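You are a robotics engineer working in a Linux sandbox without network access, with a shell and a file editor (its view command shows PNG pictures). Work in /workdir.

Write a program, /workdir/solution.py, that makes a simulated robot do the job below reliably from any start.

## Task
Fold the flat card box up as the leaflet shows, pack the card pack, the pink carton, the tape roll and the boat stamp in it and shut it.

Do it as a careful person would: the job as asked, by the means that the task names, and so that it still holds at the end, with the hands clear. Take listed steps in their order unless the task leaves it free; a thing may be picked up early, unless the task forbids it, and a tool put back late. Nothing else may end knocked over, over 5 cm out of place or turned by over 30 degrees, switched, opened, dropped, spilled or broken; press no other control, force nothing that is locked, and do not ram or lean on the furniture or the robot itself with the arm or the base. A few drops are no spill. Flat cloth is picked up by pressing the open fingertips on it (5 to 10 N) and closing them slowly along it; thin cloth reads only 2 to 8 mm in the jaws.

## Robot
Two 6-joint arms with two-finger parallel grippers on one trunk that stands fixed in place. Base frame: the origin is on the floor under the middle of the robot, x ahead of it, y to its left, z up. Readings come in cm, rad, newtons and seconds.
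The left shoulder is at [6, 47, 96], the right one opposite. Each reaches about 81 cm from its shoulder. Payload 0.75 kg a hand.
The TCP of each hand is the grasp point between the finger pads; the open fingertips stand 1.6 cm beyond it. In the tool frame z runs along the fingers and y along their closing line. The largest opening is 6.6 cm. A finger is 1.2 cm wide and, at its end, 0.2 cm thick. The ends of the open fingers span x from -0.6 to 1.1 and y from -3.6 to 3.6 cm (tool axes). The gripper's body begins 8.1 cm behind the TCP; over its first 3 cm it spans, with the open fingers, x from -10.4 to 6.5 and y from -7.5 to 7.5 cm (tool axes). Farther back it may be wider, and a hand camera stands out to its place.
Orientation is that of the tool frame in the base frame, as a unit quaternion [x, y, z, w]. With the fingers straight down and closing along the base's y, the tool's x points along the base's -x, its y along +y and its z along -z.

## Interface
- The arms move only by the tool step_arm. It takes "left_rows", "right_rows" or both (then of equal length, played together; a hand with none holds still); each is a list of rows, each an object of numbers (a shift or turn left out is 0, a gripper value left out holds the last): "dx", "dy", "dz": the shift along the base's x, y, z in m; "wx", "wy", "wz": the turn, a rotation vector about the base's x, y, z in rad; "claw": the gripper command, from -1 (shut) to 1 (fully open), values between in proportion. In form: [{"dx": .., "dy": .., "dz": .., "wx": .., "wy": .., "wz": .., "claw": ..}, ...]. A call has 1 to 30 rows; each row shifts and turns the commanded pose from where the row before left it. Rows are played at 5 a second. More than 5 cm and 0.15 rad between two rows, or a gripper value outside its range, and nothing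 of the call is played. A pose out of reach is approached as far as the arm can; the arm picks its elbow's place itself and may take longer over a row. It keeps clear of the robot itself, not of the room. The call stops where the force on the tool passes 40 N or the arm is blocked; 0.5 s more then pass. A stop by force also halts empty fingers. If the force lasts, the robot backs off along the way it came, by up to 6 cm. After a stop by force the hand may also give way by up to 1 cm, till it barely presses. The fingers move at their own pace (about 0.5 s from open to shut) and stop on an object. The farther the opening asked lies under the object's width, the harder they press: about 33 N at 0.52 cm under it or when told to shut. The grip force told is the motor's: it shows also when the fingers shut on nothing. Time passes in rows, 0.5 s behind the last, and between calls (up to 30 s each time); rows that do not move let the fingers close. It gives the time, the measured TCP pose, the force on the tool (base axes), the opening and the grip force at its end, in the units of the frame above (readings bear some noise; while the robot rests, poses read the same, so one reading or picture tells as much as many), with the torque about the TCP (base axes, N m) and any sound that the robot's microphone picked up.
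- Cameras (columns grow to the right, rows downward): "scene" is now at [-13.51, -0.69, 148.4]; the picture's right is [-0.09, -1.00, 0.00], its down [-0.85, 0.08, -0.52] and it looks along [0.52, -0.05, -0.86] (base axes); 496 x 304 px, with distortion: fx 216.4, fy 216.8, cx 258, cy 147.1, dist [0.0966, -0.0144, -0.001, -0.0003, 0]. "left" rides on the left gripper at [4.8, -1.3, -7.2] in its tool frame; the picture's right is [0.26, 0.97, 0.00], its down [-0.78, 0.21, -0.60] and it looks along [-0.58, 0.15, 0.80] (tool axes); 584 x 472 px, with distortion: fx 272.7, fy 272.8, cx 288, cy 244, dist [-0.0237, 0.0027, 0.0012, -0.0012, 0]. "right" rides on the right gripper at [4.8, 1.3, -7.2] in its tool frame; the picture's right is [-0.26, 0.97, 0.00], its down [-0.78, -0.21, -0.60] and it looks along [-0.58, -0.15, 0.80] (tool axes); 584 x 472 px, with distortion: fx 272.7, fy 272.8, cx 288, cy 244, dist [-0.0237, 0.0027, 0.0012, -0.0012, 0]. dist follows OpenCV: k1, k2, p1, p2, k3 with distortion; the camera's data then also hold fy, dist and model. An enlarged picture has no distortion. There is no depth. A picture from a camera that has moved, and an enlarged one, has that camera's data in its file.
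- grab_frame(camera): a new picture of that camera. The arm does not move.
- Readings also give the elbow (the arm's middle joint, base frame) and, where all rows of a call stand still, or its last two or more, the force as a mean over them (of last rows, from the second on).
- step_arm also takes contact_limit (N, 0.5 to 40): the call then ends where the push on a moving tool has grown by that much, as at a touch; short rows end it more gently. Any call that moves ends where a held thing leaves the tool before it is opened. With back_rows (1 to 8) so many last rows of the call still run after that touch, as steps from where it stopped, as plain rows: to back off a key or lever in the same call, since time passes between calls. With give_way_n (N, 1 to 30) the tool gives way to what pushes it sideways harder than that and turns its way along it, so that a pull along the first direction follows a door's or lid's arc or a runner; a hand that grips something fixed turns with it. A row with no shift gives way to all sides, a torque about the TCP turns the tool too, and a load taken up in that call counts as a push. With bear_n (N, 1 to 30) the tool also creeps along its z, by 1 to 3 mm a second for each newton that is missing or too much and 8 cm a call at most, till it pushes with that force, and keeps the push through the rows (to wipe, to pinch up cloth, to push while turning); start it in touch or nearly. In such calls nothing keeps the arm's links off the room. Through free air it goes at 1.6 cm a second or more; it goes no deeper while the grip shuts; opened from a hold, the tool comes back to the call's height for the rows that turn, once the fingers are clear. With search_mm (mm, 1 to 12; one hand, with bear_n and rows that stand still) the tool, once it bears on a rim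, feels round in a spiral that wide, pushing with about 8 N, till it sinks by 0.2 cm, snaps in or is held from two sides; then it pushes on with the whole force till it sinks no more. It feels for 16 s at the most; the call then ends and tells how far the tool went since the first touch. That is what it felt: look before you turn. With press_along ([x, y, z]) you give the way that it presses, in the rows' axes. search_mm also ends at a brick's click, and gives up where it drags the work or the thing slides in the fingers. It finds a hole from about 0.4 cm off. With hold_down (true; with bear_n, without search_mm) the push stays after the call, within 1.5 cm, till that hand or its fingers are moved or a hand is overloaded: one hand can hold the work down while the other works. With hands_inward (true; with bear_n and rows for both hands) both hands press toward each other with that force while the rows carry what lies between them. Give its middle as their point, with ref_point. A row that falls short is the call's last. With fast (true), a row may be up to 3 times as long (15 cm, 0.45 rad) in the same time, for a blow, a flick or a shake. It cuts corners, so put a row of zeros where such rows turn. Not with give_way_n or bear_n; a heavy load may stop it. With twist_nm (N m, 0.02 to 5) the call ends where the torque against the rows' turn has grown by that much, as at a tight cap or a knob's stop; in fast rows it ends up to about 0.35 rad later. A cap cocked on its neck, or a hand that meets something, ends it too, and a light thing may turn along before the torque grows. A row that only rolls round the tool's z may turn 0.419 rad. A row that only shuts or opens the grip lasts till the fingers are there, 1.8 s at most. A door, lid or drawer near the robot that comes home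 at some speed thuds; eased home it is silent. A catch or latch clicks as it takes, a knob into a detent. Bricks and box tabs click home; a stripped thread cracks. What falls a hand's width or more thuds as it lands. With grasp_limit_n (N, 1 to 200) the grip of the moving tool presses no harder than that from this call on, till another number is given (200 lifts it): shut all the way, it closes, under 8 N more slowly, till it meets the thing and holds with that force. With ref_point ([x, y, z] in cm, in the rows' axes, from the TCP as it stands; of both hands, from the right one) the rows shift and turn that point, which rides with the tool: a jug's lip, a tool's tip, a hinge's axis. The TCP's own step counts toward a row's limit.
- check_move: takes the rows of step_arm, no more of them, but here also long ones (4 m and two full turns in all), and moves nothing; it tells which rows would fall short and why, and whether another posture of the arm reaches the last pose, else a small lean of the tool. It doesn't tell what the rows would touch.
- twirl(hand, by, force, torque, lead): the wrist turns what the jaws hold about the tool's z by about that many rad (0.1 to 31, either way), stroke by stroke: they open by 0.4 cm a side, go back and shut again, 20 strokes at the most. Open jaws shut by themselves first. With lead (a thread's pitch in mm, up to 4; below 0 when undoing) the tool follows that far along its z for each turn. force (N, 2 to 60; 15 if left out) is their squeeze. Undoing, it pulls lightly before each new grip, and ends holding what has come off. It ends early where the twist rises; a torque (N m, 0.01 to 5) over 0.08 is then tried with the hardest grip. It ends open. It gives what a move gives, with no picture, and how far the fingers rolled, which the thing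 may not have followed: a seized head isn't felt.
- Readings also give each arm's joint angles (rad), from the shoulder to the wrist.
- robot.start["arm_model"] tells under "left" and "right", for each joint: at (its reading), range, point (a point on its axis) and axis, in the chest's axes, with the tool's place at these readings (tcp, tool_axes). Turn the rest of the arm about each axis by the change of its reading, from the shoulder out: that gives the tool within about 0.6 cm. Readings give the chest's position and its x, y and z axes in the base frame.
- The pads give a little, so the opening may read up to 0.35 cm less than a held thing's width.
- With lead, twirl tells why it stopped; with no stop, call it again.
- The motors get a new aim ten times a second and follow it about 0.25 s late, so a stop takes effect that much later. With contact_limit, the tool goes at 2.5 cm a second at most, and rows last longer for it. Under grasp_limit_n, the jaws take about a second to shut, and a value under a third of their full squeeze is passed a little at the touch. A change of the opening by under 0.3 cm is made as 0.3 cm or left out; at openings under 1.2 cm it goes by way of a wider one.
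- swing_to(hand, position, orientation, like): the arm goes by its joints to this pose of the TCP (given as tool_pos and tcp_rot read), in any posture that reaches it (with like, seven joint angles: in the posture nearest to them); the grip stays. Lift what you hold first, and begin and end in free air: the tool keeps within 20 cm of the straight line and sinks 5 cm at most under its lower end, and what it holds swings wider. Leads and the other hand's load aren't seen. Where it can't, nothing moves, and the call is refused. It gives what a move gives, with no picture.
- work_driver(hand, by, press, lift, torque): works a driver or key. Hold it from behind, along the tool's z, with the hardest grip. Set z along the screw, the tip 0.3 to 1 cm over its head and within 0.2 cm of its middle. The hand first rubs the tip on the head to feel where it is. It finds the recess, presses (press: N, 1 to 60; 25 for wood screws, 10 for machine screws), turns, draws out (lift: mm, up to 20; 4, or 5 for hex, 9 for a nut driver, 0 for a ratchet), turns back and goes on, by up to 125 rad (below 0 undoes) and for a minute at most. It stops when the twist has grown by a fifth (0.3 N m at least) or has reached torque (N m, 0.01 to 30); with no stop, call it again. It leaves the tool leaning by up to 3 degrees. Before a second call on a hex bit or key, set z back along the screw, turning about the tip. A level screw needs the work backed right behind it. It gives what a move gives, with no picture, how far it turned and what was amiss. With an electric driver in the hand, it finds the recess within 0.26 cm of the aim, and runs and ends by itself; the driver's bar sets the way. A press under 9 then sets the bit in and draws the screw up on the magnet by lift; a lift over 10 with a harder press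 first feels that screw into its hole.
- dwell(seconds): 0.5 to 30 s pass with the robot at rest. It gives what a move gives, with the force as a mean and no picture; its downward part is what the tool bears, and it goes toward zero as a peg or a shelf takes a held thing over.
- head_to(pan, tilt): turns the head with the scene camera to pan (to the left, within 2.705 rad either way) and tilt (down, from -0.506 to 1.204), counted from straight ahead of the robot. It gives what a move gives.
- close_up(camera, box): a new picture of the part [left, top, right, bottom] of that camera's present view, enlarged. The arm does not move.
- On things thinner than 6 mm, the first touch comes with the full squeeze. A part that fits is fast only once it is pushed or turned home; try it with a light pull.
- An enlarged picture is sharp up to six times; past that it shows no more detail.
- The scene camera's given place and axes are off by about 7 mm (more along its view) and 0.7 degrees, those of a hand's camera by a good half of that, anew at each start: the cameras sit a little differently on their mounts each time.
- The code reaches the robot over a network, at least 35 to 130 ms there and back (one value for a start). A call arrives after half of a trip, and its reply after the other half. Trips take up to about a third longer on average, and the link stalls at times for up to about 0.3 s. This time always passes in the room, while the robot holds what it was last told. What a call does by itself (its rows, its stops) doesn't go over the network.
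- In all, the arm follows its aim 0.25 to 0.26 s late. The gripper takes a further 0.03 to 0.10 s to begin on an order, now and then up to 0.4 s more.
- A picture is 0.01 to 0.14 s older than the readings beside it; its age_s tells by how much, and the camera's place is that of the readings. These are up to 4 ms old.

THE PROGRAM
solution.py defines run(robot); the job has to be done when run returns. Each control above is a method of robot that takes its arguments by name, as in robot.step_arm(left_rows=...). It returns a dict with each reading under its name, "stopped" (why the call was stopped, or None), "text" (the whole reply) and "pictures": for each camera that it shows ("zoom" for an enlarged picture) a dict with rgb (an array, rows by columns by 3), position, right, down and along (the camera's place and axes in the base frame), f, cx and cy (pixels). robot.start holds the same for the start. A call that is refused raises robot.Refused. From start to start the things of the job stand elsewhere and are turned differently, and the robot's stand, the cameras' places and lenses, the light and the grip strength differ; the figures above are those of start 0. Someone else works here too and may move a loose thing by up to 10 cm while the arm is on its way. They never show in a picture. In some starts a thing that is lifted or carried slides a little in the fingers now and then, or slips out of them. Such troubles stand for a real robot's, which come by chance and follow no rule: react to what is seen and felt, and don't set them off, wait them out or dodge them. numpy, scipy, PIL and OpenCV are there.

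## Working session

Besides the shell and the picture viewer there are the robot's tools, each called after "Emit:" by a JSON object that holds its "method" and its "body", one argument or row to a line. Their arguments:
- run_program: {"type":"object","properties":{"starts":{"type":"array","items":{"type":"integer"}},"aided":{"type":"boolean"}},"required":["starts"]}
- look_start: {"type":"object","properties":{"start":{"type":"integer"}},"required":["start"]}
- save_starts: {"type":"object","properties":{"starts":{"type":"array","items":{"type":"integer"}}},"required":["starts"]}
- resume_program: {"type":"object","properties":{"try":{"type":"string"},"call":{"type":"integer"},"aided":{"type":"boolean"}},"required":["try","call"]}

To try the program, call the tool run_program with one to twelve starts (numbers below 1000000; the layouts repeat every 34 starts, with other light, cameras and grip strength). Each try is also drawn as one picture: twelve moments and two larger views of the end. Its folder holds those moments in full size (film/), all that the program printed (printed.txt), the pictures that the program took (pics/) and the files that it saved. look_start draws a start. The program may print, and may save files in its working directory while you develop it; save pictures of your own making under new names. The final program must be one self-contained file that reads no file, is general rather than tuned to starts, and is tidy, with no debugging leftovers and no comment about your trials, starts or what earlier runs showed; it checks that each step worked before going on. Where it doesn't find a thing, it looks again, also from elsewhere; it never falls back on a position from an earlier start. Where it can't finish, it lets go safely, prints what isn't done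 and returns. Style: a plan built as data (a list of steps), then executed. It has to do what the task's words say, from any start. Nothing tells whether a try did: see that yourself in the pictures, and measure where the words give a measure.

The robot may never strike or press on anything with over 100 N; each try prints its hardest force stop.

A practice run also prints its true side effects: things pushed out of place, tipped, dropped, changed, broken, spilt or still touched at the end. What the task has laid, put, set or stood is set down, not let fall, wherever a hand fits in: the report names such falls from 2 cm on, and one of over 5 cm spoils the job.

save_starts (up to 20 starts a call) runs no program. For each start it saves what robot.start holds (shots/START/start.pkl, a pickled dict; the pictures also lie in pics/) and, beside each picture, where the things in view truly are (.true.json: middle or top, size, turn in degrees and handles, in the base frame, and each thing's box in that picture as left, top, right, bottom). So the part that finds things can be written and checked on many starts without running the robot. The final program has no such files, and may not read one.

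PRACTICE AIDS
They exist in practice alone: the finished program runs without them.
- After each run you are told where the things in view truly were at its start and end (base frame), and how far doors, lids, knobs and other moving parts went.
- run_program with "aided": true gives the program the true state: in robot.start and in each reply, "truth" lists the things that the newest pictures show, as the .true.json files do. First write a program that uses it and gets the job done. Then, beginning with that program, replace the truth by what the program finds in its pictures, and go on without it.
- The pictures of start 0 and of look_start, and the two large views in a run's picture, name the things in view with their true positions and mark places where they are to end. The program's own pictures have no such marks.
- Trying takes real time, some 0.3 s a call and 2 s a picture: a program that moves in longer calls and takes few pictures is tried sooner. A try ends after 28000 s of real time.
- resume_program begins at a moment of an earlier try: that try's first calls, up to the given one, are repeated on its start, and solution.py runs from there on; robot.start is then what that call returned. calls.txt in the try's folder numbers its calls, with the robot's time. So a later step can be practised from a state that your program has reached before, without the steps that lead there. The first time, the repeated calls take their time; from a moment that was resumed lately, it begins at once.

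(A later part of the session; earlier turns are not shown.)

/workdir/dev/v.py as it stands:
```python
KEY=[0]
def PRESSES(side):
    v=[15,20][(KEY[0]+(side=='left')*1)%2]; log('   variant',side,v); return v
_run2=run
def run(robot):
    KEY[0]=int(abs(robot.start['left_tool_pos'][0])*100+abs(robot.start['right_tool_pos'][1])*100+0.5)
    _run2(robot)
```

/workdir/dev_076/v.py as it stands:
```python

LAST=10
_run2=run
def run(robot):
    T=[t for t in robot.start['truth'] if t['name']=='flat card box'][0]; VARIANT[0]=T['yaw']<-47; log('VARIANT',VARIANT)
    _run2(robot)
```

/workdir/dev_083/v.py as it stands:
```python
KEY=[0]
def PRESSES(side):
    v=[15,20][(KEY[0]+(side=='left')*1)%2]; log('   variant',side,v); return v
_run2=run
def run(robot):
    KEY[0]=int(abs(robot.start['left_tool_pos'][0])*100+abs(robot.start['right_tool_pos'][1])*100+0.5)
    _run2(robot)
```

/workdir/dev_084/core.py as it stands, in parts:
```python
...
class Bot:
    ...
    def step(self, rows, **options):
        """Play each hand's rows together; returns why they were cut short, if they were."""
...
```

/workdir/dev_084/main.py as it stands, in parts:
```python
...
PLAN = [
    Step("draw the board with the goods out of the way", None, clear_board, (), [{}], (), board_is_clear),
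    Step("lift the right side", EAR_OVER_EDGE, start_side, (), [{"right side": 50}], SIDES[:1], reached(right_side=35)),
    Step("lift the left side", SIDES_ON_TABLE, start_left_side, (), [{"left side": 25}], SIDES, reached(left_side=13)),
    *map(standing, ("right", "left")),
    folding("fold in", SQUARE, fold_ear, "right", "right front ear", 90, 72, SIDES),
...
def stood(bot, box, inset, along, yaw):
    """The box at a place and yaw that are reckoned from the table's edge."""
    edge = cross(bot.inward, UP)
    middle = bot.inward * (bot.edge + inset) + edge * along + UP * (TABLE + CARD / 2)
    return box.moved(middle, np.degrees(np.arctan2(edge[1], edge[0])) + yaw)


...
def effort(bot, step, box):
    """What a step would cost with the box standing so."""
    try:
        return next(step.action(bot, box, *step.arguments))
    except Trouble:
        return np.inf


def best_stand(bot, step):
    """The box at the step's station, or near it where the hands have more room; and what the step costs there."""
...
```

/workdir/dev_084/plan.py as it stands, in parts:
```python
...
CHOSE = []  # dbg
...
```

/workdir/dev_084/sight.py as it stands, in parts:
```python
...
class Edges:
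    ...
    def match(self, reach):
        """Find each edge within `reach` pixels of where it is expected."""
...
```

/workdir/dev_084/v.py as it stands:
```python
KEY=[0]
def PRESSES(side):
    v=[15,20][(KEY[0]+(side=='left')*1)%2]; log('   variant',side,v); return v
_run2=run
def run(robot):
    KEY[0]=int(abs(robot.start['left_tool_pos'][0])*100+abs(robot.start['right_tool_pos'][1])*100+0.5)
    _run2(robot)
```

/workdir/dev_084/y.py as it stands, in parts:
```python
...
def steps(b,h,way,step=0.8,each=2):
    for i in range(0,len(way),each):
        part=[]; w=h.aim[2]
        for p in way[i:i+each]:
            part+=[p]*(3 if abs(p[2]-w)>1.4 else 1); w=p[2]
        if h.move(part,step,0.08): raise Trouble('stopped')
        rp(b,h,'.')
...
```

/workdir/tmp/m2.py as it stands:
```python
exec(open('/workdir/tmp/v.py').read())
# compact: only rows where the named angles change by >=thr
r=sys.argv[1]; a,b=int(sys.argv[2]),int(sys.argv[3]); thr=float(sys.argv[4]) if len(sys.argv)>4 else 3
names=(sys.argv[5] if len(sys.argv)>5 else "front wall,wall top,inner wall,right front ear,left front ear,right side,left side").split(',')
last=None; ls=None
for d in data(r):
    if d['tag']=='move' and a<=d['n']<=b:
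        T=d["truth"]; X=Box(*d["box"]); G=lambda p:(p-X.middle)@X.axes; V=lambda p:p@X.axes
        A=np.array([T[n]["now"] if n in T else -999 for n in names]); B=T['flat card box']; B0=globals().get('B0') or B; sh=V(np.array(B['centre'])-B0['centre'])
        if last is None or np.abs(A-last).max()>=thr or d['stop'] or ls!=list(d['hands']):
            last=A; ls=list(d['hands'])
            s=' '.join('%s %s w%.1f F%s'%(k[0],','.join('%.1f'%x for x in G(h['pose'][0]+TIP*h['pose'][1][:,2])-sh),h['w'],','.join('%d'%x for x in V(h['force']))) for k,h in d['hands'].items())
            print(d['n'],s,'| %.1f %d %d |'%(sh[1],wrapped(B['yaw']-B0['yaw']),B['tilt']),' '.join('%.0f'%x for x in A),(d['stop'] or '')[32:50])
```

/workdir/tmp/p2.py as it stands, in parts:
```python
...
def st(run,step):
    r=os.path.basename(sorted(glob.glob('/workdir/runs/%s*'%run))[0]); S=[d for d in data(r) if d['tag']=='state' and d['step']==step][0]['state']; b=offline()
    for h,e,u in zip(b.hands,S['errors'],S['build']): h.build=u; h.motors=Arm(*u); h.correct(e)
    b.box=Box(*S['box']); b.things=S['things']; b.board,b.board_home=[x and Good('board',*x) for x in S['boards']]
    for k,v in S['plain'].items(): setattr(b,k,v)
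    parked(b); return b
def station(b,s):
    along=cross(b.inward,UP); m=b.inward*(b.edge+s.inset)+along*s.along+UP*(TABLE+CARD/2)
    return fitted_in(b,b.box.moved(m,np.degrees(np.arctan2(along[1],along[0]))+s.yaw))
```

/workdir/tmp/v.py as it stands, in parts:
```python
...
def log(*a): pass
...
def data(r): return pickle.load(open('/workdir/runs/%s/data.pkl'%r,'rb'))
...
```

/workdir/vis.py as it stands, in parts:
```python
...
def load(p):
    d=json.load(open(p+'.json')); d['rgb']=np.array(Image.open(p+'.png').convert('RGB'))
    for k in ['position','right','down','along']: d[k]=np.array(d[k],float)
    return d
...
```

```bash
cd /workdir; cat dev/plan.py; cat dev/looks.py
```

```text
# ---------------------------------------------------------------- choosing and reaching poses

CHOSE = []  # dbg
FINGERS = 8                 # the first spheres of an arm are those of its fingers


def leaning(closing, lean=(0, 0, 0)):
    """Tool axes: fingers down, then the wrist leant along `lean`, whose length is in degrees."""
    R, degrees = frame(-UP, closing), np.linalg.norm(lean)
    return about(cross(UP, lean), degrees) @ R if degrees > 1e-6 else R


def at(point, R, width=0.0, finger=0):
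    """The pose that has the fingertips' middle, or with finger = 1 or -1 that fingertip, at the point."""
    return point - R @ (0, finger * width / 2, TIP), R, width


def shifted(pose, shift):
    return pose[0] + shift, pose[1], pose[2]


def gap_to_dots(balls, dots):
    return cdist(balls[:, :3], dots).min(1) - balls[:, 3]


def crowding(balls, others):
    gaps = cdist(balls[:, :3], others[:, :3]) - balls[:, 3:] - others[:, 3]
    return max(0.0, 1 - (gaps.min() - 1.0) / 3.0)


class Keep:
    """Points of the box to keep off: all of them with the gripper's body, those that stand up with the fingers too.

    The fingers may touch the panels named in `worked`.
    """

    def __init__(self, boxes, worked=(), goods=()):
        self.body = np.vstack([box.dots() for box in boxes if box] + [NOWHERE])
        rest = np.vstack([box.dots([name]) for box in boxes if box for name in PANELS if name not in worked] + [NOWHERE])
        self.fingers = np.vstack([rest[rest[:, 2] > TABLE + 2.2]] + [good.dots() for good in goods])


def off_deck(balls):
    return (np.hypot(np.maximum(0, balls[:, 0] - DECK_X), np.maximum(0, balls[:, 2] - DECK_Z)) - balls[:, 3]).min()


def strain(hand, pose, keep, aloft=False):
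    """How cramped a pose is (0 is free, 1 touches the room, the box or a joint's end), and the arm's spheres."""
    bot = hand.bot
    q = hand.arm.joints(*pose[:2])
    balls = hand.arm.balls(q, pose[2])
    z, r, deck = balls[:, 2], balls[:, 3], off_deck(balls) - 1.0
    if deck < 5:
        deck = min(deck, off_deck(hand.motors.balls(q, pose[2])) - 1.9)   # the robot's own guard goes by the motors
    body = slice(0 if aloft else FINGERS, None)
    beside = np.maximum(0, bot.edge - balls[:, :3] @ bot.inward)
    gaps = [(hand.arm.slack(q), 0.3),
            (deck, 1.6),
            ((np.hypot(beside, np.maximum(0, z - TABLE)) - r)[body].min() - 0.3, 1.5),
            ((beside - r)[z < TABLE - 0.2].min(initial=9), 1.2),
            ((bot.wall - balls[:, :3] @ cross(bot.inward, UP) - r).min() - 0.3, 2.0),
            (gap_to_dots(balls[body], bot.things).min() - 0.5, 2.0),
            (gap_to_dots(balls[body], keep.body).min(), 1.5),
            (gap_to_dots(balls[:FINGERS], keep.fingers).min(), 1.2)]
    hand.why = int(np.argmax([1 - gap / wanted for gap, wanted in gaps]))  # dbg
    return max(max(0.0, 1 - gap / wanted) for gap, wanted in gaps), balls


def rate(hand, make, settings, keep):
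    """The workable settings of a stroke, best first: (cost, setting, spheres swept).

    `settings` holds pairs of an extra cost and the arguments with which `make` gives the stroke's poses.
    """
    rated = []
    why = [0] * 9  # dbg
    for extra, setting in settings:
        worst, swept, q0 = 0.0, [], None
        for pose in make(*setting):
            q = hand.arm.joints(*pose[:2])
            cramped, balls = strain(hand, pose, keep)
            worst, q0 = max(worst, cramped, 0 if q0 is None else np.abs(q - q0).max() - 1.2), q
            swept.append(balls)
            if worst >= 1:
                why[hand.why if cramped >= 1 else 8] += 1  # dbg
                break
        else:
            rated.append((extra + worst ** 2, setting, np.vstack(swept)))
    if not rated: CHOSE[:] = 'none fits', hand.side, why  # dbg
    return sorted(rated, key=lambda r: r[0])


def best_pair(firsts, seconds):
    """The least cost, and the settings for it, at which two hands can work and keep apart."""
    best, least = None, np.inf
    for a in firsts:
        for b in seconds:
            if a[0] + b[0] >= least:
                break
            crowded = crowding(a[2], b[2])
            if crowded < 1 and a[0] + b[0] + crowded ** 2 < least:
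                best, least = (a[1], b[1]), a[0] + b[0] + crowded ** 2
                parts = (a[0], b[0], crowded)  # dbg
    if best is None:
        raise Trouble("there is no room for the hands")
    CHOSE[:] = np.array(parts), best  # dbg
    return least, *best


def choose(hand, make, settings, keep):
    """The best setting of a stroke while the other hand stays where it is."""
    return best_pair(rate(hand, make, settings, keep), [(0, None, hand.bot.other(hand).balls)])[1]


def travel(hand, goal, box):
    """Through free air to the goal, by the shortest of a few routes that keeps clear."""
    arm, width = hand.arm, goal[2]
    q0, q1 = arm.joints(*hand.aim[:2]), arm.joints(*goal[:2])

    def raised(q, by):
        return q + by * np.array([0, 1, -0.3 * (q[2] > 0.6), 0, 0, 0])

    def drawn_in(share):
        return np.r_[q0[0] + (q1[0] - q0[0]) * share, 1.7, 2.0, 0, 1.25, (q0[5] + q1[5]) / 2]

    routes = [[]] + [[raised(q0, by), raised(q1, by)] for by in (0.1, 0.2, 0.35)]
    routes += [[raised(q0, by), np.r_[raised((q0 + q1) / 2, by)[:5], q[5]], raised(q1, by)] for by in (0.1, 0.25) for q in (q0, q1)]
    narrow = [[raised(q0, by), drawn_in(share), drawn_in(1 - share), raised(q1, by)] for share in (0, 0.45) for by in (0.1, 0.3)]
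    routes = narrow + routes[1:] if abs(q1[0] - q0[0]) > 0.9 else routes + narrow
    best, least = None, np.inf
    others, keep = hand.bot.other(hand).balls, Keep([box])

    def cramped(pose):
        own, balls = strain(hand, pose, keep, aloft=True)
        return max(own, crowding(balls, others))

    floor = max(0.3, *(cramped((*arm.pose(q), width)) for q in (q0, q1)))
    for route in routes:
        stops, poses = [q0] + route + [q1], []
        for a, b in zip(stops, stops[1:]):
            n = int(max(1, np.abs(b - a) @ [1, 0.7, 0.7, 0.7, 0.7, 0.7] / 0.13, abs(b[0] - a[0]) / 0.07))
            poses += [(*arm.pose(a + (b - a) * t), width) for t in np.arange(1, n + 1) / n]
        worst = max(map(cramped, poses))
        if worst < least:
            best, least = poses, worst
        if worst <= floor + 0.1:
            break
    if least > max(1.0, floor + 0.1):
        raise Trouble(f"the {hand.side} hand finds no free way")
    if hand.play_rows(best, True):
        raise Trouble(f"the {hand.side} hand met something on its way")


def leeway(bot, box):
    """How far (cm) the box is from the deck, from the other things, and from tipping off the table."""
    dots = box.dots()
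    raised = dots[dots[:, 2] > TABLE + 2.6]
    return min(raised[:, 0].min(initial=99) - DECK_X - 0.3, cdist(dots[:, :2], bot.things[:, :2]).min() - 0.8,
               box.middle @ bot.inward - bot.edge - 4)


def fitted_in(bot, box, most=9):
    """The box shifted as little as will give it room."""
    shifts = sorted((np.array([x, y, 0.0]) for x in range(-5, 6) for y in range(-5, 8)), key=np.linalg.norm)
    best, least = None, np.inf
    for shift in shifts:
        if np.linalg.norm(shift) >= min(least, most):
            break
        moved = Box(box.middle + shift, box.axes, box.angles)
        cost = np.linalg.norm(shift) + 8 * max(0, 1.0 - leeway(bot, moved))
        if cost < least:
            best, least = moved, cost
    return best


def passage(bot, box, middle, yaw):
    """States of the box on a clear way over the table to that place."""
    spin = wrapped(yaw - box.yaw)
    count = int(max(abs(spin) / 12, np.linalg.norm(middle - box.middle) / 4)) + 1
    return [box] + [fitted_in(bot, box.moved(box.middle + (middle - box.middle) * t, box.yaw + spin * t))
                    for t in np.arange(1, count + 1) / count]


# ---------------------------------------------------------------- looking

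HEAD_POSES = [(0.12, 0.97), (0.5, 0.9), (-0.3, 0.9), (0.12, 0.7)]
SEEN = 0.5                  # a fit of the box counts from this agreement on


def scene(bot, points=None, margin=0.0):
    """The scene camera's view with the arms left out; enlarged, if points are given, to these and a margin (cm)."""
    if points is None:
        picture = bot.call("grab_frame", camera="scene")["pictures"]["scene"]
    else:
        pixels, size = bot.wide.project(points), np.array(bot.wide.clear.shape[::-1])
        margin *= bot.wide.f / np.linalg.norm(points.mean(0) - bot.wide.position)
        corners = np.clip(pixels.min(0) - margin, 0, size - 30), np.clip(pixels.max(0) + margin, 30, size)
        picture = bot.call("close_up", camera="scene", box=[int(c) for c in np.concatenate(corners)])["pictures"]["zoom"]
    view = View(picture)
    view.position, view.axes = view.position + bot.scene_shift, bot.scene_turn @ view.axes
    for hand in bot.hands:
        view.hide_spheres(hand.balls)
    if points is None:
        bot.wide = view
    return view


def hide_box(view, box):
    for name in PANELS:
        R, t = box.place(name)
        view.hide(PANELS[name][3] @ R.T + t, int(1.2 * view.f / np.linalg.norm(box.middle - view.position)) + 1)
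    return view


def note_room(bot):
    """Note the table's edge, the wall at its end and all that is not the box."""
    view = hide_box(scene(bot), bot.box)
    if not bot.board_home:
        bot.inward, bot.edge = table_edge(view)
        bot.wall = table_end(view, bot.inward, bot.edge)
    bot.things = clutter(view, bot.inward, bot.edge)


def find_blank(bot):
    for pan, tilt in HEAD_POSES:
        bot.call("head_to", pan=pan, tilt=tilt)
        bot.scene_shift, bot.scene_turn = np.zeros(3), np.eye(3)
        box = search_box(scene(bot), Box(WORK + UP * CARD / 2, np.eye(3)), 30, range(0, 360, 4))
        view = scene(bot, box.dots(), 5)
        box = refine([view], box, (), (12, 8, 5, 3, 3))
        log('   blank', box.middle, box.yaw, agreement([view], box))  # dbg
        if agreement([view], box) > 0.45:
            return box
    raise Trouble("the flat box is nowhere to be seen")


def survey(bot):
    """Find the blank, and learn from pictures of it how the arms and the cameras truly stand."""
    park(bot)
    first = bot.box = find_blank(bot)
    note_room(bot)
    shots = []
    for hand in bot.hands:
        for pose in viewpoints(hand, first, 8):
            with suppress(Trouble):
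                travel(hand, pose, first)
                shots.append(Shot(hand))
        park(bot)
    view = scene(bot, first.dots(), 5)
    box, agreeing = fit_hands(bot.hands, shots, first)
    keep_data('shots', [(s.hand.side, s.picture, s.reading, s.opening, s.other) for s in shots], first)  # dbg
    if agreeing < 5 or agreement([view], first) < 0.45:
        raise Trouble("the pictures of the flat box don't agree")
    position, axes = view.position, view.axes
    fit_camera(view, box, (30, 20, 12, 6, 4, 3, 3), (0.9, 0.015))
    if agreement([view], box) < SEEN:
        raise Trouble("the scene camera doesn't bear the hands' cameras out")
    bot.box, bot.scene_shift, bot.scene_turn = box, view.position - position, view.axes @ axes.T
    note_room(bot)
    bot.board_home = find_board(bot)


def views_of(bot, boxes, margin):
    return [scene(bot, np.vstack([box.dots() for box in boxes]), margin)] + [Shot(hand).view() for hand in bot.hands]


def look(bot, guesses, loose):
    """Find the box anew. The first guess is what is expected; the loose creases may have changed."""
    if bot.clicks >= 2 and "front wall" not in loose:
        guesses, loose = [guess.folded(ROLLED) for guess in guesses], [name for name in loose if name not in ROLLED]
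    if not attempt(bot, park):
        park(bot)
    starts = guesses
    for margin in (3, 8, 12, 12):
        views = views_of(bot, starts, margin)
        box = fit_box(views, starts, loose)
        note_look(bot, views, starts, loose, box)  # dbg
        if agreement(views, box) <= SEEN:
            wide = scene(bot)
            starts = [search_box(wide, guess, 18, range(-90, 91, 4)) for guess in guesses + [guesses[0].folded(box.angles)]]
        elif min(np.linalg.norm(box.middle - start.middle) for start in starts) > margin:
            starts = [guess.moved(box.middle, box.yaw) for guess in guesses] + [box]
        else:
            bot.box = box.folded(ROLLED) if bot.clicks >= 2 and box.angles["front wall"] > 70 else box
            return
    raise Trouble("the box is not to be made out")


def glance(bot, guess):
    """The half-shut box as it shows past the hands that are at work on it."""
    views, loose = views_of(bot, [guess], 3), ("back wall", "lid", "lid flap")
    box = fit_box(views, [guess], loose)
    note_look(bot, views, [guess], loose, box)  # dbg
    if agreement(views, box) < 0.42 or np.linalg.norm(box.middle - guess.middle) > 2:
        raise Trouble("the box has moved")
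    if box.angles["back wall"] < 76 or not 142 < box.angles["back wall"] + box.angles["lid"] < 166:
        raise Trouble("the lid isn't half shut")
    return box


def confirm(bot):
    """With the hands on their way: is the box still where it was seen?"""
    views = views_of(bot, [bot.box], 3)
    log('   confirm %.2f' % agreement(views, bot.box))  # dbg
    if agreement(views, bot.box) < 0.42:
        raise Trouble("the box has moved")


def find_board(bot):
    view = hide_box(scene(bot), bot.box)
    if bot.board:
        score, board = search_board(view, bot.board.foot, 22, bot.board.yaw + np.arange(-44, 45, 2))
    else:
        score, board = search_board(view, WORK + (15, -10, 0), 30, np.arange(0, 180, 2))
    log('   board %.2f' % score, board.foot, board.yaw)  # dbg
    if score < 0.2:
        raise Trouble("the board with the goods is not to be seen")
    bot.board = board
    return board


def find_good(bot, name):
    """Look for a thing about the board and the box, where it should be first; then from above with the hands' cameras."""
    park(bot)
    board, best = find_board(bot), (-np.inf,)
    places = [(bot.right, board.foot), (bot.left, bot.box.middle)][::-1 if name in bot.done else 1]
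    for hand, around in [(None, around) for _, around in places] + places:
        if hand:
            above = np.r_[around[:2], TABLE + 20] + 8 * unit((hand.arm.shoulder - around) * (1, 1, 0))
            travel(hand, (above, natural(hand, above), OPEN), bot.box)
        view = Shot(hand).view() if hand else scene(bot, around[None], 23)
        best = max(best, search_good(view, name, around, board, bot.box), key=lambda found: found[0])
        note_good(bot, view, *best)  # dbg
        park(bot)
        if best[0] > 0.78:
            return best[1]
    if best[0] < 0.6:
        raise Trouble(f"the {name} is nowhere to be seen")
    return best[1]


def seen_again(hand, good):
    """A thing as it shows now, with the hand above it, near where it is thought to be."""
    views = Shot(hand).view(5), scene(hand.bot, good.foot[None], 8)
    sightings = [sighted(view, good) for view in views]
    for view, (score, seen) in zip(views, sightings): note_good(hand.bot, view, score, seen)  # dbg
    score, seen = max(sightings, key=lambda sighting: sighting[0])
    if score < 0.55 or np.abs(seen.foot - good.foot).max() > 1.3:
        raise Trouble(f"the {good.name} isn't where it should be")
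    return seen
```

```bash
cd /workdir; cat tmp/v.py; ls runs | tail -60 | tr '\n' ' '; cat > tmp/e1.py <<'E'
exec(open('/workdir/tmp/v.py').read())
import glob,re
for r in sys.argv[1:]:
  for d in sorted(glob.glob('/workdir/runs/%s_*'%r)):
    L=open(d+'/log.txt').read().split('\n'); D=data(d.split('/')[-1])
    moves=[x for x in D if x['tag']=='move']
    for i,l in enumerate(L):
        m=re.match(r'STEP fold in the (\w+) back ear (\d+)',l)
        if not m: continue
        side=m.group(1); j=i+1
        while j<len(L) and not L[j].startswith('STEP'): j+=1
        n1=int(L[j].split()[-1]) if j<len(L) else 10**9
        cost=[x for x in L[i:j] if x.startswith('   cost')]
        ms=[x for x in moves if int(m.group(2))<x['n']<=n1]
        ear=side+' back ear'
        a=[x['truth'][ear]['now'] for x in ms]
        k=next((k for k,x in enumerate(a) if x>-6),None)
        if k is None: print(d[-11:],side,'never'); continue
        T=ms[k]['truth']; T0=ms[0]['truth']
        print(d[-11:],side[0],'OK  ' if a[-1]>70 else 'FAIL','ear %d side %d->%d bw %.0f->%.0f lid %.0f tilt %s'%(a[0],T0[side+' side']['now'],T[side+' side']['now'],T0['back wall']['now'],T['back wall']['now'],T['lid']['now'],T['flat card box']['tilt']),'max %d'%max(a),cost[-1].split(']')[-1] if cost else '')
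E
python3 tmp/e1.py 083 084
```

```text
import sys,pickle,os,time,json
os.chdir('/workdir/tmp')
exec(''.join(open('/workdir/dev/%s.py'%n).read() for n in os.environ.get('MODS','core box plan fold sight calib room pack spot').split()))
np.set_printoptions(precision=2, suppress=True, linewidth=200)
def log(*a): pass
Z=np.zeros(3)
def data(r): return pickle.load(open('/workdir/runs/%s/data.pkl'%r,'rb'))
def start(i):
    s=pickle.load(open(f'/workdir/shots/{i}/start.pkl','rb')); T={}
    for c in ('scene','left','right'):
        for t in json.load(open(f'/workdir/shots/{i}/pics/000_{c}.true.json'))['things']: T[t['name'].replace('flat card box ','')]=t
    return s,T
def flat(T):
    X=Box(Z,np.eye(3)); A=[];B=[]
    for n in CREASES:
        if n in T: A.append(X.hinge(n)[0][:2]); B.append(T[n]['pivot'][:2])
    A,B=np.array(A),np.array(B); a,c=A-A.mean(0),B-B.mean(0); yaw=np.arctan2((a[:,0]*c[:,1]-a[:,1]*c[:,0]).sum(),(a*c).sum()); R=about(UP,np.degrees(yaw))
    return Box(np.r_[B.mean(0)-R[:2,:2]@A.mean(0),74.14],R)
def draw(v,X,k=1):
    im=np.ascontiguousarray(v.rgb[...,::-1].astype(np.uint8)); im[v.clear==0,0]=90; im=cv2.resize(im,None,fx=k,fy=k,interpolation=cv2.INTER_CUBIC); E=Edges(v,X)
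    for p,f in zip(E.pixels,E.free): cv2.circle(im,tuple(int(x) for x in (p+.5)*k),1,(0,0,255) if f else (255,0,0),-1)
    return im
def mont(T,n,k=1,out='a'):
    T=[cv2.resize(t,T[0].shape[1::-1]) for t in T]
    while len(T)%n: T.append(T[0]*0)
    cv2.imwrite('/workdir/tmp/%s.png'%out,cv2.resize(np.vstack([np.hstack(T[i:i+n]) for i in range(0,len(T),n)]),None,fx=k,fy=k,interpolation=cv2.INTER_AREA))
076_start11 076_start14 076_start16 076_start17 076_start2 076_start3 076_start5 076_start6 076_start9 077_start0 077_start3 077_start5 077_start6 078_start0 078_start10 078_start16 078_start17 078_start18 078_start3 078_start30 078_start5 078_start6 078_start9 079_start0 079_start11 079_start14 079_start16 079_start17 079_start2 079_start3 079_start5 079_start6 079_start9 080_start0 081_start0 082_start0 083_start10 083_start19 083_start20 083_start21 083_start22 083_start23 083_start24 083_start25 083_start26 083_start27 083_start28 083_start30 084_start10 084_start29 084_start30 084_start31 084_start32 084_start33 084_start35 084_start38 084_start41 084_start44 084_start53 084_start57 083_start10 l OK   ear -39 side 87->87 bw 2->2 lid 0 tilt 0 max 172  ((30, 0, -1), (5, -14, 0, 0, 0))
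083_start10 r OK   ear -37 side 85->85 bw 2->2 lid -0 tilt 0 max 172  ((0, 0, -1), (-5, -14, 15, 225, 0))
083_start19 l OK   ear -38 side 85->85 bw 2->2 lid -0 tilt 0 max 172  ((30, 0, -1), (5, -10, 0, 0, 0))
083_start19 r OK   ear -40 side 84->86 bw 1->1 lid -0 tilt 0 max 172  ((0, 0, -1), (-5, -10, 15, 225, 0))
083_start20 l OK   ear -38 side 85->85 bw 1->1 lid -0 tilt 0 max 172  ((30, 0, -1), (5, -10, 0, 0, 0))
083_start20 r OK   ear -40 side 87->89 bw 1->1 lid -0 tilt 0 max 172  ((0, 0, -1), (-5, -10, 15, 225, 0))
083_start21 l OK   ear -38 side 87->87 bw 3->3 lid -0 tilt 0 max 172  ((30, 0, -1), (5, -10, 0, 0, 0))
083_start21 r OK   ear -38 side 85->86 bw 1->2 lid -0 tilt 0 max 172  ((0, 0, -1), (-5, -10, 15, 225, 0))
083_start22 l OK   ear -39 side 87->87 bw 0->0 lid -0 tilt 0 max 172  ((30, 0, -1), (5, -10, 0, 0, 0))
083_start22 r OK   ear -38 side 85->85 bw 0->0 lid 0 tilt 0 max 172  ((0, 0, -1), (-5, -10, 15, 225, 0))
083_start23 l OK   ear -38 side 87->87 bw 2->2 lid -0 tilt 0 max 172  ((30, 0, -1), (5, -10, 0, 0, 0))
083_start23 r OK   ear -38 side 86->86 bw 1->1 lid -0 tilt 0 max 172  ((0, 0, -1), (-5, -14, 15, 225, 0))
083_start24 l OK   ear -38 side 85->84 bw 2->2 lid -0 tilt 0 max 172  ((30, 0, -1), (5, -10, 0, 0, 0))
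083_start24 r OK   ear -40 side 86->86 bw 2->2 lid -0 tilt 0 max 172  ((0, 0, -1), (-5, -10, 15, 225, 0))
083_start25 l OK   ear -33 side 88->88 bw 2->2 lid -0 tilt 0 max 172  ((30, 0, -1), (5, -10, 0, 0, 0))
083_start25 r OK   ear -38 side 86->86 bw 1->1 lid -0 tilt 0 max 172  ((0, 0, -1), (-5, -10, 15, 225, 0))
083_start26 l FAIL ear -39 side 88->87 bw 3->3 lid -0 tilt 0 max 3  ((20, 0, -1), (5, -10, 0, 0, 0))
083_start26 l OK   ear -13 side 88->88 bw 2->2 lid -1 tilt 0 max 172  ((20, 0, -1), (5, -10, 0, 0, 90))
083_start26 r OK   ear -38 side 85->86 bw 2->2 lid -0 tilt 0 max 172  ((0, 0, -1), (-5, -10, 15, 225, 0))
083_start27 l OK   ear -38 side 86->86 bw 1->1 lid -0 tilt 0 max 172  ((30, 0, -1), (5, -10, 0, 0, 45))
083_start27 r OK   ear -40 side 87->87 bw 0->0 lid -0 tilt 0 max 172  ((0, 0, -1), (-5, -14, 15, 225, 0))
083_start28 l OK   ear -37 side 84->84 bw 3->3 lid -0 tilt 0 max 172  ((30, 0, -1), (5, -10, 0, 0, 45))
083_start28 r OK   ear -40 side 86->88 bw 2->2 lid -0 tilt 0 max 172  ((0, 0, -1), (-5, -10, 15, 225, 0))
083_start30 l OK   ear -36 side 86->86 bw 3->3 lid -0 tilt 0 max 172  ((20, 0, -1), (5, -14, 0, 0, 0))
083_start30 r FAIL ear -37 side 86->86 bw 4->4 lid -0 tilt 0 max -1  ((0, 0, -1), (-5, -10, 30, 225, 45))
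083_start30 r FAIL ear -15 side 86->86 bw 4->4 lid -1 tilt 0 max -2  ((0, 0, -1), (-5, -14, 15, 225, 0))
083_start30 r FAIL ear -15 side 86->86 bw 4->4 lid -1 tilt 0 max -2  ((0, 0, -1), (-5, -14, 15, 225, 0))
083_start30 r FAIL ear -14 side 95->95 bw 4->2 lid -1 tilt 0 max 21  ((0, 0, -1), (-5, -14, 15, 225, 0))
083_start30 r FAIL ear 16 side 95->95 bw 1->1 lid -0 tilt 0 max 31  ((0, 0, -1), (-5, -14, 15, 225, 0))
083_start30 r OK   ear 30 side 94->94 bw -0->-0 lid 0 tilt 0 max 172  ((0, 0, -1), (-5, -14, 15, 225, 0))
084_start10 l OK   ear -39 side 87->87 bw 3->2 lid -2 tilt 0 max 172  ((30, 0, -1), (5, -14, 0, 0, 0))
084_start10 r FAIL ear -38 side 85->85 bw 3->3 lid -0 tilt 0 max -1  ((0, 0, -1), (-5, -10, 30, 225, 0))
084_start10 r FAIL ear -15 side 87->87 bw 3->3 lid -1 tilt 0 max -1  ((0, 0, -1), (-5, -14, 15, 225, 0))
084_start10 r FAIL ear -14 side 87->87 bw 3->3 lid -1 tilt 0 max -1  ((0, 0, -1), (-5, -14, 15, 225, 0))
084_start10 r FAIL ear -14 side 87->87 bw 3->3 lid -1 tilt 0 max -1  ((0, 0, -1), (-5, -14, 15, 225, 0))
084_start10 r FAIL ear -14 side 87->87 bw 3->3 lid -1 tilt 0 max -1  ((0, 0, -1), (-5, -14, 15, 225, 0))
084_start10 r FAIL ear -14 side 87->87 bw 3->3 lid -1 tilt 0 max -1  ((0, 0, -1), (-5, -14, 15, 225, 0))
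084_start29 l OK   ear -39 side 88->87 bw 2->2 lid -0 tilt 0 max 172  ((30, 0, -1), (5, -10, 0, 0, 0))
084_start29 r OK   ear -39 side 83->85 bw 2->2 lid -1 tilt 0 max 172  ((0, 0, -1), (-5, -10, 15, 225, 0))
084_start30 l FAIL ear -38 side 86->86 bw 4->4 lid 0 tilt 0 max 3  ((30, 0, -1), (5, -14, 0, 0, 0))
084_start30 l OK   ear -11 side 86->86 bw 2->2 lid -1 tilt 0 max 172  ((30, 0, -1), (5, -14, 0, 0, 0))
084_start30 r FAIL ear -38 side 86->86 bw 3->3 lid -0 tilt 0 max 35  ((0, 0, -1), (-5, -10, 30, 225, 45))
084_start30 r OK   ear 35 side 94->94 bw -1->-1 lid 0 tilt 0 max 172  ((0, 0, -1), (-5, -10, 30, 225, 45))
084_start31 l OK   ear -40 side 88->88 bw 0->0 lid -0 tilt 0 max 172  ((30, 0, -1), (5, -10, 0, 0, 0))
084_start31 r OK   ear -39 side 84->86 bw -0->0 lid -0 tilt 0 max 172  ((0, 0, -1), (-5, -10, 15, 225, 0))
084_start32 l OK   ear -39 side 88->88 bw 3->3 lid -0 tilt 0 max 172  ((30, 0, -1), (5, -10, 0, 0, 0))
084_start32 r OK   ear -39 side 87->86 bw 1->2 lid -0 tilt 0 max 172  ((0, 0, -1), (-5, -14, 15, 225, 0))
084_start33 l OK   ear -39 side 87->86 bw 3->3 lid -0 tilt 0 max 172  ((30, 0, -1), (5, -10, 0, 0, 90))
084_start33 r OK   ear -40 side 86->88 bw 2->2 lid -0 tilt 0 max 172  ((0, 0, -1), (-5, -10, 15, 225, 0))
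084_start35 l OK   ear -38 side 86->86 bw 1->1 lid -0 tilt 0 max 172  ((30, 0, -1), (5, -10, 0, 0, 0))
084_start35 r OK   ear -39 side 85->85 bw 0->0 lid 0 tilt 0 max 172  ((0, 0, -1), (-5, -10, 15, 225, 0))
084_start38 l FAIL ear -39 side 86->86 bw 4->4 lid 0 tilt 0 max 7  ((30, 0, -1), (5, -10, 0, 0, 0))
084_start38 l OK   ear -7 side 87->86 bw 3->3 lid -1 tilt 0 max 172  ((30, 0, -1), (5, -10, 0, 0, 0))
084_start38 r FAIL ear -31 side 84->89 bw 3->3 lid -1 tilt 0 max -1  ((0, 0, -1), (-5, -10, 15, 225, 0))
084_start38 r OK   ear -15 side 88->88 bw 3->3 lid -1 tilt 0 max 172  ((0, 0, -1), (-5, -10, 15, 225, 0))
084_start41 l OK   ear -39 side 88->88 bw -0->-0 lid 0 tilt 0 max 172  ((30, 0, -1), (5, -10, 0, 0, 0))
084_start41 r OK   ear -37 side 83->85 bw -0->-0 lid 0 tilt 0 max 172  ((0, 0, -1), (-5, -10, 15, 225, 0))
084_start44 l OK   ear -38 side 86->86 bw 2->2 lid 0 tilt 0 max 172  ((20, 0, -1), (5, -14, 0, 0, 0))
084_start44 r OK   ear -38 side 87->87 bw 2->2 lid -0 tilt 0 max 172  ((0, 0, -1), (-5, -14, 15, 225, 0))
084_start53 l OK   ear -39 side 87->87 bw 0->0 lid 0 tilt 0 max 172  ((30, 0, -1), (5, -10, 0, 0, 0))
084_start53 r OK   ear -39 side 85->85 bw -0->-0 lid 0 tilt 0 max 172  ((0, 0, -1), (-5, -10, 15, 225, 0))
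084_start57 l OK   ear -38 side 87->87 bw 1->1 lid -1 tilt 0 max 172  ((20, 0, -1), (5, -10, 0, 0, 0))
084_start57 r OK   ear -39 side 85->85 bw 0->0 lid -0 tilt 0 max 172  ((0, 0, -1), (-5, -10, 15, 225, 0))
```

```bash
cd /workdir; sed -e "s/back ear/front ear/g; s/back wall/front wall/g; s/T\['lid'\]/T['inner wall']/" tmp/e1.py > tmp/e2.py; python3 tmp/e2.py 083 084 | cut -c1-120 | awk '{print $1,$2,$3,$7,$9,$11,$15,$16,$17,$18,$19,$20,$21,$22,$23}' | column -c 200; cat tmp/p2.py; cat tmp/t4.py; python3 - <<'E'
import json,glob
for i in range(0,60):
    try: T={t['name'].replace('flat card box ',''):t for t in json.load(open(f'/workdir/shots/{i}/pics/000_scene.true.json'))['things']}
    except Exception: continue
    print(i,[(k[:6],T[k]['now']) for k in ('front wall','back wall','lid') if k in T],end=' | ')
E
```

```text
# offline bot from a saved state: st(run,step)
import os; os.environ['MODS']='core box sight calib room pack spot plan fold moves looks steps main'
exec(open('/workdir/tmp/l1.py').read())
def log(*a): print(*a)
def PRESSES(s): return 15
class Rb: pass
def offline(i=1):
    s,T=start(i); rb=Rb(); rb.start=dict(s); b=Bot(rb,s['arm_model']); return b
def put(h,pose):
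    p,R=h.motors.pose(h.arm.joints(*pose[:2])); L=h.bot.last; L[h.side+'_tool_pos']=p; L[h.side+'_tcp_rot']=Rotation.from_matrix(R).as_quat(); h.restart()
def parked(b):
    for h in b.hands:
        away=unit((PARK[h.side]-WORK)*(1,1,0)); put(h,(PARK[h.side],leaning(cross(away,UP),away*36)))
def st(run,step):
    r=os.path.basename(sorted(glob.glob('/workdir/runs/%s*'%run))[0]); S=[d for d in data(r) if d['tag']=='state' and d['step']==step][0]['state']; b=offline()
    for h,e,u in zip(b.hands,S['errors'],S['build']): h.build=u; h.motors=Arm(*u); h.correct(e)
    b.box=Box(*S['box']); b.things=S['things']; b.board,b.board_home=[x and Good('board',*x) for x in S['boards']]
    for k,v in S['plain'].items(): setattr(b,k,v)
    parked(b); return b
def station(b,s):
    along=cross(b.inward,UP); m=b.inward*(b.edge+s.inset)+along*s.along+UP*(TABLE+CARD/2)
    return fitted_in(b,b.box.moved(m,np.degrees(np.arctan2(along[1],along[0]))+s.yaw))
exec(open('/workdir/tmp/p2.py').read())
b=st(sys.argv[1],0); b.wall=61.5 if b.edge>17 else 76.5; b.box=b.box.folded({'back wall':3})
def shift_board(p):
    m=cdist(b.things[:,:2],b.board.dots()[:,:2]).min(1)<2; b.things=b.things.copy(); b.things[m]+=p-b.board.foot; b.board=Good('board',p,b.board.yaw)
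for step in PLAN+TIDYING:
    if step.action is clear_board and not step.check(b):
        p=board_place(b, list(stands(b)), lambda place: max(64, board_reach(b, place)) + np.linalg.norm(place - b.board.foot)); 
        print('clear',p,choose(b.right,drag_stroke(b.right,b.board,p-b.board.foot,0),drag_settings(b.board,p-b.board.foot,0),Keep([b.box])),CHOSE[0]); shift_board(p); print(step.check(b))
    if step.action is fetch_board: print(step.check(b)); p=near_place(b); shift_board(p); print('near',p,board_reach(b,p),step.check(b))
    if step.action is pack: b.done.add(step.arguments[0])
    if step.action is return_board:
        p=b.board_home.foot; print('back',choose(b.right,drag_stroke(b.right,b.board,p-b.board.foot,0),drag_settings(b.board,p-b.board.foot,0),Keep([b.box])),CHOSE[0])
    if step.station:
        t=time.time(); box,c=best_stand(b,step); n=stood(b,b.box,*step.station[:3]); b.box=box; effort(b,step,box)
        print('%-38s %.1fs'%(step.what,time.time()-t),box.middle[:2],round(box.yaw),'(nominal)' if np.allclose(n.middle,box.middle) and abs(n.yaw-box.yaw)<1 else 'MOVED','%.1f'%leeway(b,box),'%.2f'%c,*CHOSE)
    b.box=b.box.folded(step.shapes[0])
0 [('front ', -0.0), ('back w', -0.0), ('lid', -0.0)] | 1 [('front ', -0.0), ('back w', -0.0)] | 2 [('front ', -0.0), ('back w', -0.0)] | 3 [('front ', -0.0), ('back w', -0.0)] | 4 [('front ', -0.0), ('back w', -0.0)] | 5 [('front ', -0.0), ('back w', -0.0)] | 6 [('front ', -0.0), ('back w', -0.0)] | 7 [('front ', -0.0), ('back w', -0.0)] | 8 [('front ', -0.0), ('back w', -0.0)] | 9 [('front ', -0.0), ('back w', -0.0)] | 10 [('back w', -0.0), ('lid', -0.0)] | 11 [('front ', -0.0), ('back w', -0.0)] | 12 [('front ', -0.0), ('back w', -0.0)] | 13 [('front ', -0.0), ('back w', -0.0)] | 14 [('front ', -0.0), ('back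 w', -0.0)] | 15 [('front ', -0.0), ('back w', -0.0)] | 16 [('front ', -0.0), ('back w', -0.0), ('lid', -0.0)] | 17 [('front ', -0.0), ('back w', -0.0)] | 18 [('front ', -0.0), ('back w', -0.0)] | 19 [('front ', -0.0), ('back w', -0.0)] | 20 [('front ', -0.0), ('back w', -0.0), ('lid', -0.0)] | 21 [('front ', -0.0), ('back w', -0.0), ('lid', -0.0)] | 22 [('front ', -0.0), ('back w', -0.0)] | 23 [('front ', -0.0), ('back w', -0.0)] | 24 [('front ', -0.0), ('back w', -0.0)] | 25 [('front ', -0.0), ('back w', -0.0), ('lid', -0.0)] | 26 [('front ', -0.0), ('back w', -0.0)] | 27 [('front ', -0.0), ('back w', -0.0)] | 28 [('front ', -0.0), ('back w', -0.0)] | 29 [('front ', -0.0), ('back w', -0.0)] | 30 [('back w', -0.0), ('lid', -0.0)] | 31 [('front ', -0.0), ('back w', -0.0), ('lid', -0.0)] | 32 [('front ', -0.0), ('back w', -0.0), ('lid', -0.0)] | 33 [('front ', -0.0), ('back w', -0.0)] | bash: column: command not found
```

```bash
cd /workdir; python3 tmp/e2.py 083 084 | awk '{print $3,$9}' | sort | uniq -c | tr '\n' ';'; echo; cat > tmp/e3.py <<'E'
exec(open('/workdir/tmp/v.py').read())
import glob
for r in sys.argv[1:]:
  for d in sorted(glob.glob('/workdir/runs/%s*'%r)):
    D=data(d.split('/')[-1]); step=-1; out={}
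    for x in D:
        if x['tag']=='state': step=x['step']
        if x['tag']=='move' and 0<=step<=8 and 'back wall' in x['truth']: out.setdefault(step,[]).append((x['truth']['back wall']['now'],x['truth'].get('front wall',{'now':0})['now']))
    print(d[-11:],' | '.join('%d: %.0f..%.0f>%.1f f%.0f'%(s,np.array(v)[:,0].min(),np.array(v)[:,0].max(),v[-1][0],v[-1][1]) for s,v in out.items() if s<7))
E
python3 tmp/e3.py 084 083_start30 083_start26
```

```text
      1 FAIL 0->0;      2 OK -0->-0;     15 OK -0->0;      2 OK -0->1;      1 OK -1->-0;      1 OK 0->-0;     25 OK 0->0;      2 OK 1->1;      3 never ;
084_start10 0: -0..-0>-0.0 f-0 | 1: 0..0>0.1 f0 | 2: 0..10>4.1 f0 | 3: 3..4>2.8 f0 | 4: 2..3>2.8 f0 | 5: 1..3>3.4 f-0 | 6: 2..3>2.6 f-1
084_start29 1: 0..0>0.2 f0 | 2: 0..9>3.2 f0 | 3: 3..3>2.7 f0 | 4: 1..3>2.7 f0 | 5: 0..3>2.5 f0 | 6: 2..2>2.3 f-0
084_start30 0: -0..-0>-0.0 f-0 | 1: -0..0>0.1 f0 | 2: 0..10>4.4 f1 | 3: 3..4>3.4 f0 | 4: 3..4>3.7 f0 | 5: 1..4>3.7 f-0 | 6: 2..4>2.1 f-0
084_start31 1: 0..0>0.0 f0 | 2: 0..9>1.0 f-0 | 3: 1..1>0.6 f0 | 4: 0..1>0.4 f0 | 5: 0..1>0.5 f0 | 6: 0..1>0.6 f-0
084_start32 1: -0..0>0.1 f0 | 2: 0..10>3.0 f-0 | 3: 2..3>2.5 f0 | 4: 1..2>2.4 f0 | 5: 0..3>2.6 f0 | 6: 2..3>1.9 f-0
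084_start33 1: 0..0>0.1 f0 | 2: 0..9>3.3 f-0 | 3: 3..3>2.6 f0 | 4: 1..3>2.6 f0 | 5: 0..3>2.7 f0 | 6: 2..3>2.0 f-0
084_start35 1: 0..0>0.1 f0 | 2: 0..9>1.7 f-0 | 3: 1..2>1.1 f0 | 4: 1..1>1.1 f0 | 5: 0..2>0.6 f-0 | 6: 1..1>0.7 f-0
084_start38 1: 0..0>0.1 f0 | 2: 0..10>4.1 f-0 | 3: 0..4>2.9 f1 | 4: 2..4>3.5 f1 | 5: 0..4>3.6 f0 | 6: -1..4>2.7 f-0
084_start41 1: 0..0>0.1 f0 | 2: -0..6>-0.0 f0 | 3: 0..0>0.0 f0 | 4: 0..0>0.0 f0 | 5: -0..1>-0.0 f0 | 6: -0..-0>-0.3 f0
084_start44 0: -0..-0>-0.0 f-0 | 1: 0..0>0.1 f0 | 2: 0..10>3.7 f0 | 3: 3..4>2.7 f0 | 4: 2..3>2.4 f0 | 5: -0..2>2.5 f0 | 6: 2..2>1.9 f-0
084_start53 1: 0..0>0.0 f0 | 2: 0..8>0.2 f-0 | 3: 0..0>0.2 f0 | 4: 0..0>0.2 f0 | 5: 0..1>0.0 f0 | 6: 0..0>0.0 f-0
084_start57 1: 0..0>0.1 f0 | 2: 0..9>1.5 f-0 | 3: 1..2>0.9 f0 | 4: 0..1>1.0 f0 | 5: 0..1>1.0 f0 | 6: 1..1>0.8 f-0
083_start30 0: -0..-0>-0.0 f-0 | 1: -0..0>0.1 f0 | 2: 0..11>4.9 f1 | 3: 3..5>3.4 f1 | 4: 3..3>3.2 f0 | 5: 0..8>2.7 f0 | 6: 2..3>2.4 f-0
083_start26 1: 0..0>0.1 f0 | 2: 0..10>3.2 f-0 | 3: 3..3>2.6 f0 | 4: 2..3>2.2 f0 | 5: 0..3>2.8 f0 | 6: -0..3>2.4 f-0
```

```bash
cd /workdir; python3 tmp/m2.py 084_start10 170 196 0 "left side,back wall,lid,left lid wing,left back ear,right side" | cut -c1-170; cat > tmp/e4.py <<'E'
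exec(open('/workdir/tmp/p2.py').read())
for run in sys.argv[1:]:
  for k in (6,8):
    b=st(run,k); step=PLAN[k]; name=step.arguments[1]; u=-1 if 'right' in name else 1
    res=[]
    for spots in (None,[(0,u*a,v) for a in (7,4,0) for v in (10,13,17,21)]):
        if spots: ear_spots=lambda name:spots
        else: exec(open('/workdir/dev/steps.py').read().split('def ear_spots')[1].split('EAR_SETTINGS')[0].join(['def ear_spots','']))
        box,c=best_stand(b,step); effort(b,step,box); n=stood(b,b.box,*step.station[:3])
        res.append('%.2f %s %d %s %s'%(c,(box.middle-n.middle)[:2],box.yaw-n.yaw,CHOSE[0],CHOSE[1]))
    print(run,k,' || '.join(res))
E
python3 tmp/e4.py 084_start10 084_start29 084_start38 084_start33
```

```text
172 r 12.0,-0.5,9.8 w3.0 F0,-7,2 | 0.0 0 0 | 0 0 -0 0 0 45 
173 l -24.2,9.4,21.6 w0.0 F-4,-1,-2 | 0.0 0 0 | 0 0 -0 0 0 45 
174 l -10.1,3.9,6.1 w0.0 F1,0,3 | 0.0 0 0 | 0 0 -0 0 0 45 
178 l -10.5,4.0,2.8 w0.0 F2,0,3 | 0.0 0 0 | 0 0 -0 0 0 45 
179 l -10.6,4.0,0.6 w0.0 F-3,0,3 | 0.0 0 0 | 0 0 -0 0 0 45 
180 l -10.1,4.0,1.0 w0.0 F7,0,-5 | 0.0 0 0 | 0 0 -0 0 0 45 
181 l -10.6,4.1,0.7 w0.0 F-1,0,2 | 0.0 0 0 | 0 0 -0 0 0 45 
182 l -10.6,4.0,0.7 w0.0 F-5,0,1 | 0.0 0 0 | 0 0 -0 0 0 45 
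183 l -10.5,4.0,0.2 w0.0 F2,0,19 | 0.0 0 0 | -0 0 -0 0 0 45 
184 r 12.2,-0.5,6.2 w3.0 F0,-7,3 | 0.0 0 0 | -0 0 -0 0 0 45 
185 r 12.2,-0.5,4.3 w3.0 F0,-7,4 | 0.0 0 0 | -0 0 -0 0 0 45 
186 r 10.0,1.5,1.5 w0.2 F1,-11,8 | 0.1 0 0 | -0 0 -0 0 0 44 
187 r 7.7,1.5,6.8 w0.2 F-2,9,-1 | 0.1 0 33 | 33 10 3 3 1 42 
188 l -9.2,3.9,2.0 w0.0 F0,0,-5 | 0.1 0 31 | 25 7 2 2 1 44 
189 r 13.1,-0.8,4.6 w2.0 F0,9,-7 | -0.2 0 0 | 24 4 2 2 1 45 
190 r 15.6,-2.6,10.9 w2.0 F0,8,-4 | -0.2 0 0 | 24 4 -0 2 1 45 
191 r 26.9,-29.6,21.1 w6.6 F2,6,0 | -0.2 0 0 | 24 4 -0 2 1 45 
192 l -31.3,21.7,21.8 w6.6 F1,1,0 | -0.2 0 0 | 24 4 -0 2 1 45 
193 l -25.0,15.0,20.4 w6.6 F0,0,3 | -0.2 0 0 | 24 4 -0 2 1 45 
084_start10 6 0.35 [0. 0.] 0 [0.3  0.05 0.  ] ((30, 0, -1), (5, -14, 0, 0, 0)) || inf [0. 0.] 0 none fits right
084_start10 8 0.26 [0. 0.] 0 [0.   0.26 0.  ] ((0, 0, -1), (-5, -14, 15, 225, 0)) || 0.63 [0. 0.] 10 [0.   0.63 0.  ] ((0, 0, -1), (-7, 10, 30, 270, 45))
084_start29 6 0.35 [0. 0.] 0 [0.3  0.05 0.  ] ((30, 0, -1), (5, -10, 0, 0, 0)) || 0.84 [-0.41 -1.41] 0 [0.4  0.44 0.05] ((30, 10, -1), (7, 10, 30, 225, 0))
084_start29 8 0.15 [0. 0.] 0 [0.   0.15 0.  ] ((0, 0, -1), (-5, -10, 15, 225, 0)) || 0.57 [0.24 1.59] 12 [0.1  0.45 0.16] ((0, 10, -1), (-4, 10, 30, 270, 225))
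084_start38 6 0.35 [0. 0.] 0 [0.3  0.05 0.  ] ((30, 0, -1), (5, -10, 0, 0, 0)) || 0.87 [-0.4  -1.43] 0 [0.4  0.47 0.06] ((30, 10, -1), (7, 10, 30, 225, 0))
084_start38 8 0.15 [-1.  0.] 0 [0.   0.15 0.  ] ((0, 0, -1), (-5, -10, 15, 225, 0)) || 0.51 [2.25 3.62] 12 [0.   0.51 0.  ] ((0, 0, -1), (-7, 10, 30, 270, 45))
084_start33 6 0.35 [0. 0.] 0 [0.3  0.05 0.  ] ((30, 0, -1), (5, -10, 0, 0, 0)) || 0.90 [-1.43 -1.4 ] 0 [0.4  0.5  0.03] ((30, 10, -1), (7, 10, 30, 225, 0))
084_start33 8 0.15 [0. 0.] 0 [0.   0.15 0.  ] ((0, 0, -1), (-5, -10, 15, 225, 0)) || 0.50 [1.43 1.4 ] 12 [0.1  0.37 0.18] ((0, 10, -1), (-4, 10, 30, 270, 225))
```

```bash
cd /workdir; cat > tmp/e5.py <<'E'
exec(open('/workdir/tmp/v.py').read())
import glob
rows=[]
for r in sys.argv[1:]:
  for d in sorted(glob.glob('/workdir/runs/%s*'%r)):
    try: D=data(d.split('/')[-1])
    except Exception: continue
    step=-1; out={}
    L=open(d+'/log.txt').read()
    for x in D:
        if x['tag']=='state': step=x['step']
        if x['tag']=='move' and 'back wall' in x['truth']: out[step]=x['truth']
    if 2 in out and 4 in out: rows.append((round(out[2]['left side']['now']),round(out[2]['back wall']['now'],1),round(out[4]['back wall']['now'],1),round(out[2].get('left lid wing',{'now':-1})['now']),L.count('STEP lift the left'),L.count('STEP stand up the left'),d[-11:]))
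for r in sorted(rows): print(*r)
E
python3 tmp/e5.py 084 083 076 074
```

```text
16 -0.0 0.0 2 2 1 084_start41
21 0.1 0.1 1 1 1 /074_start1
21 0.2 0.2 2 1 1 084_start53
22 1.0 0.4 2 1 1 084_start31
22 1.0 1.1 2 1 1 083_start22
22 1.5 1.0 2 1 1 084_start57
22 1.5 1.2 2 1 1 083_start20
22 1.7 1.1 2 1 1 084_start35
22 1.7 2.2 1 1 1 /074_start4
23 0.6 0.1 3 1 1 /074_start2
23 1.5 0.1 1 1 1 076_start11
23 1.5 2.1 1 1 1 074_start11
23 1.7 1.6 5 1 1 083_start27
23 1.7 2.1 1 1 1 /076_start3
23 1.9 1.2 2 1 1 083_start19
23 2.0 1.8 1 1 1 074_start12
23 2.0 1.8 2 1 1 083_start23
23 2.3 2.7 1 1 1 /076_start5
23 2.6 1.2 1 1 1 /076_start2
23 2.7 2.6 1 1 1 074_start14
23 2.9 2.3 2 1 1 083_start21
23 3.0 2.4 2 1 1 084_start32
23 3.2 2.7 2 1 1 084_start29
23 3.3 2.6 2 1 1 084_start33
23 3.4 2.8 2 1 1 083_start24
24 1.7 1.4 4 1 1 083_start25
24 2.7 1.3 1 1 1 /076_start6
24 2.8 1.7 1 1 1 076_start14
24 2.8 1.8 1 1 1 /076_start0
24 2.8 1.9 1 1 1 076_start17
24 2.8 2.2 1 1 1 074_start13
24 2.9 3.4 1 1 1 /074_start8
24 3.1 2.1 1 1 1 /074_start7
24 3.2 2.2 2 1 1 083_start26
24 3.2 3.0 1 1 1 074_start15
24 3.3 2.2 5 1 1 083_start10
24 3.6 2.6 2 1 1 083_start28
24 3.7 2.4 2 1 1 084_start44
24 4.1 2.8 2 1 1 084_start10
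24 4.1 3.5 2 1 1 084_start38
25 3.2 2.4 1 1 1 /076_start9
25 4.0 2.7 1 1 1 076_start16
25 4.4 3.7 2 1 1 084_start30
25 4.9 3.2 2 1 1 083_start30
```

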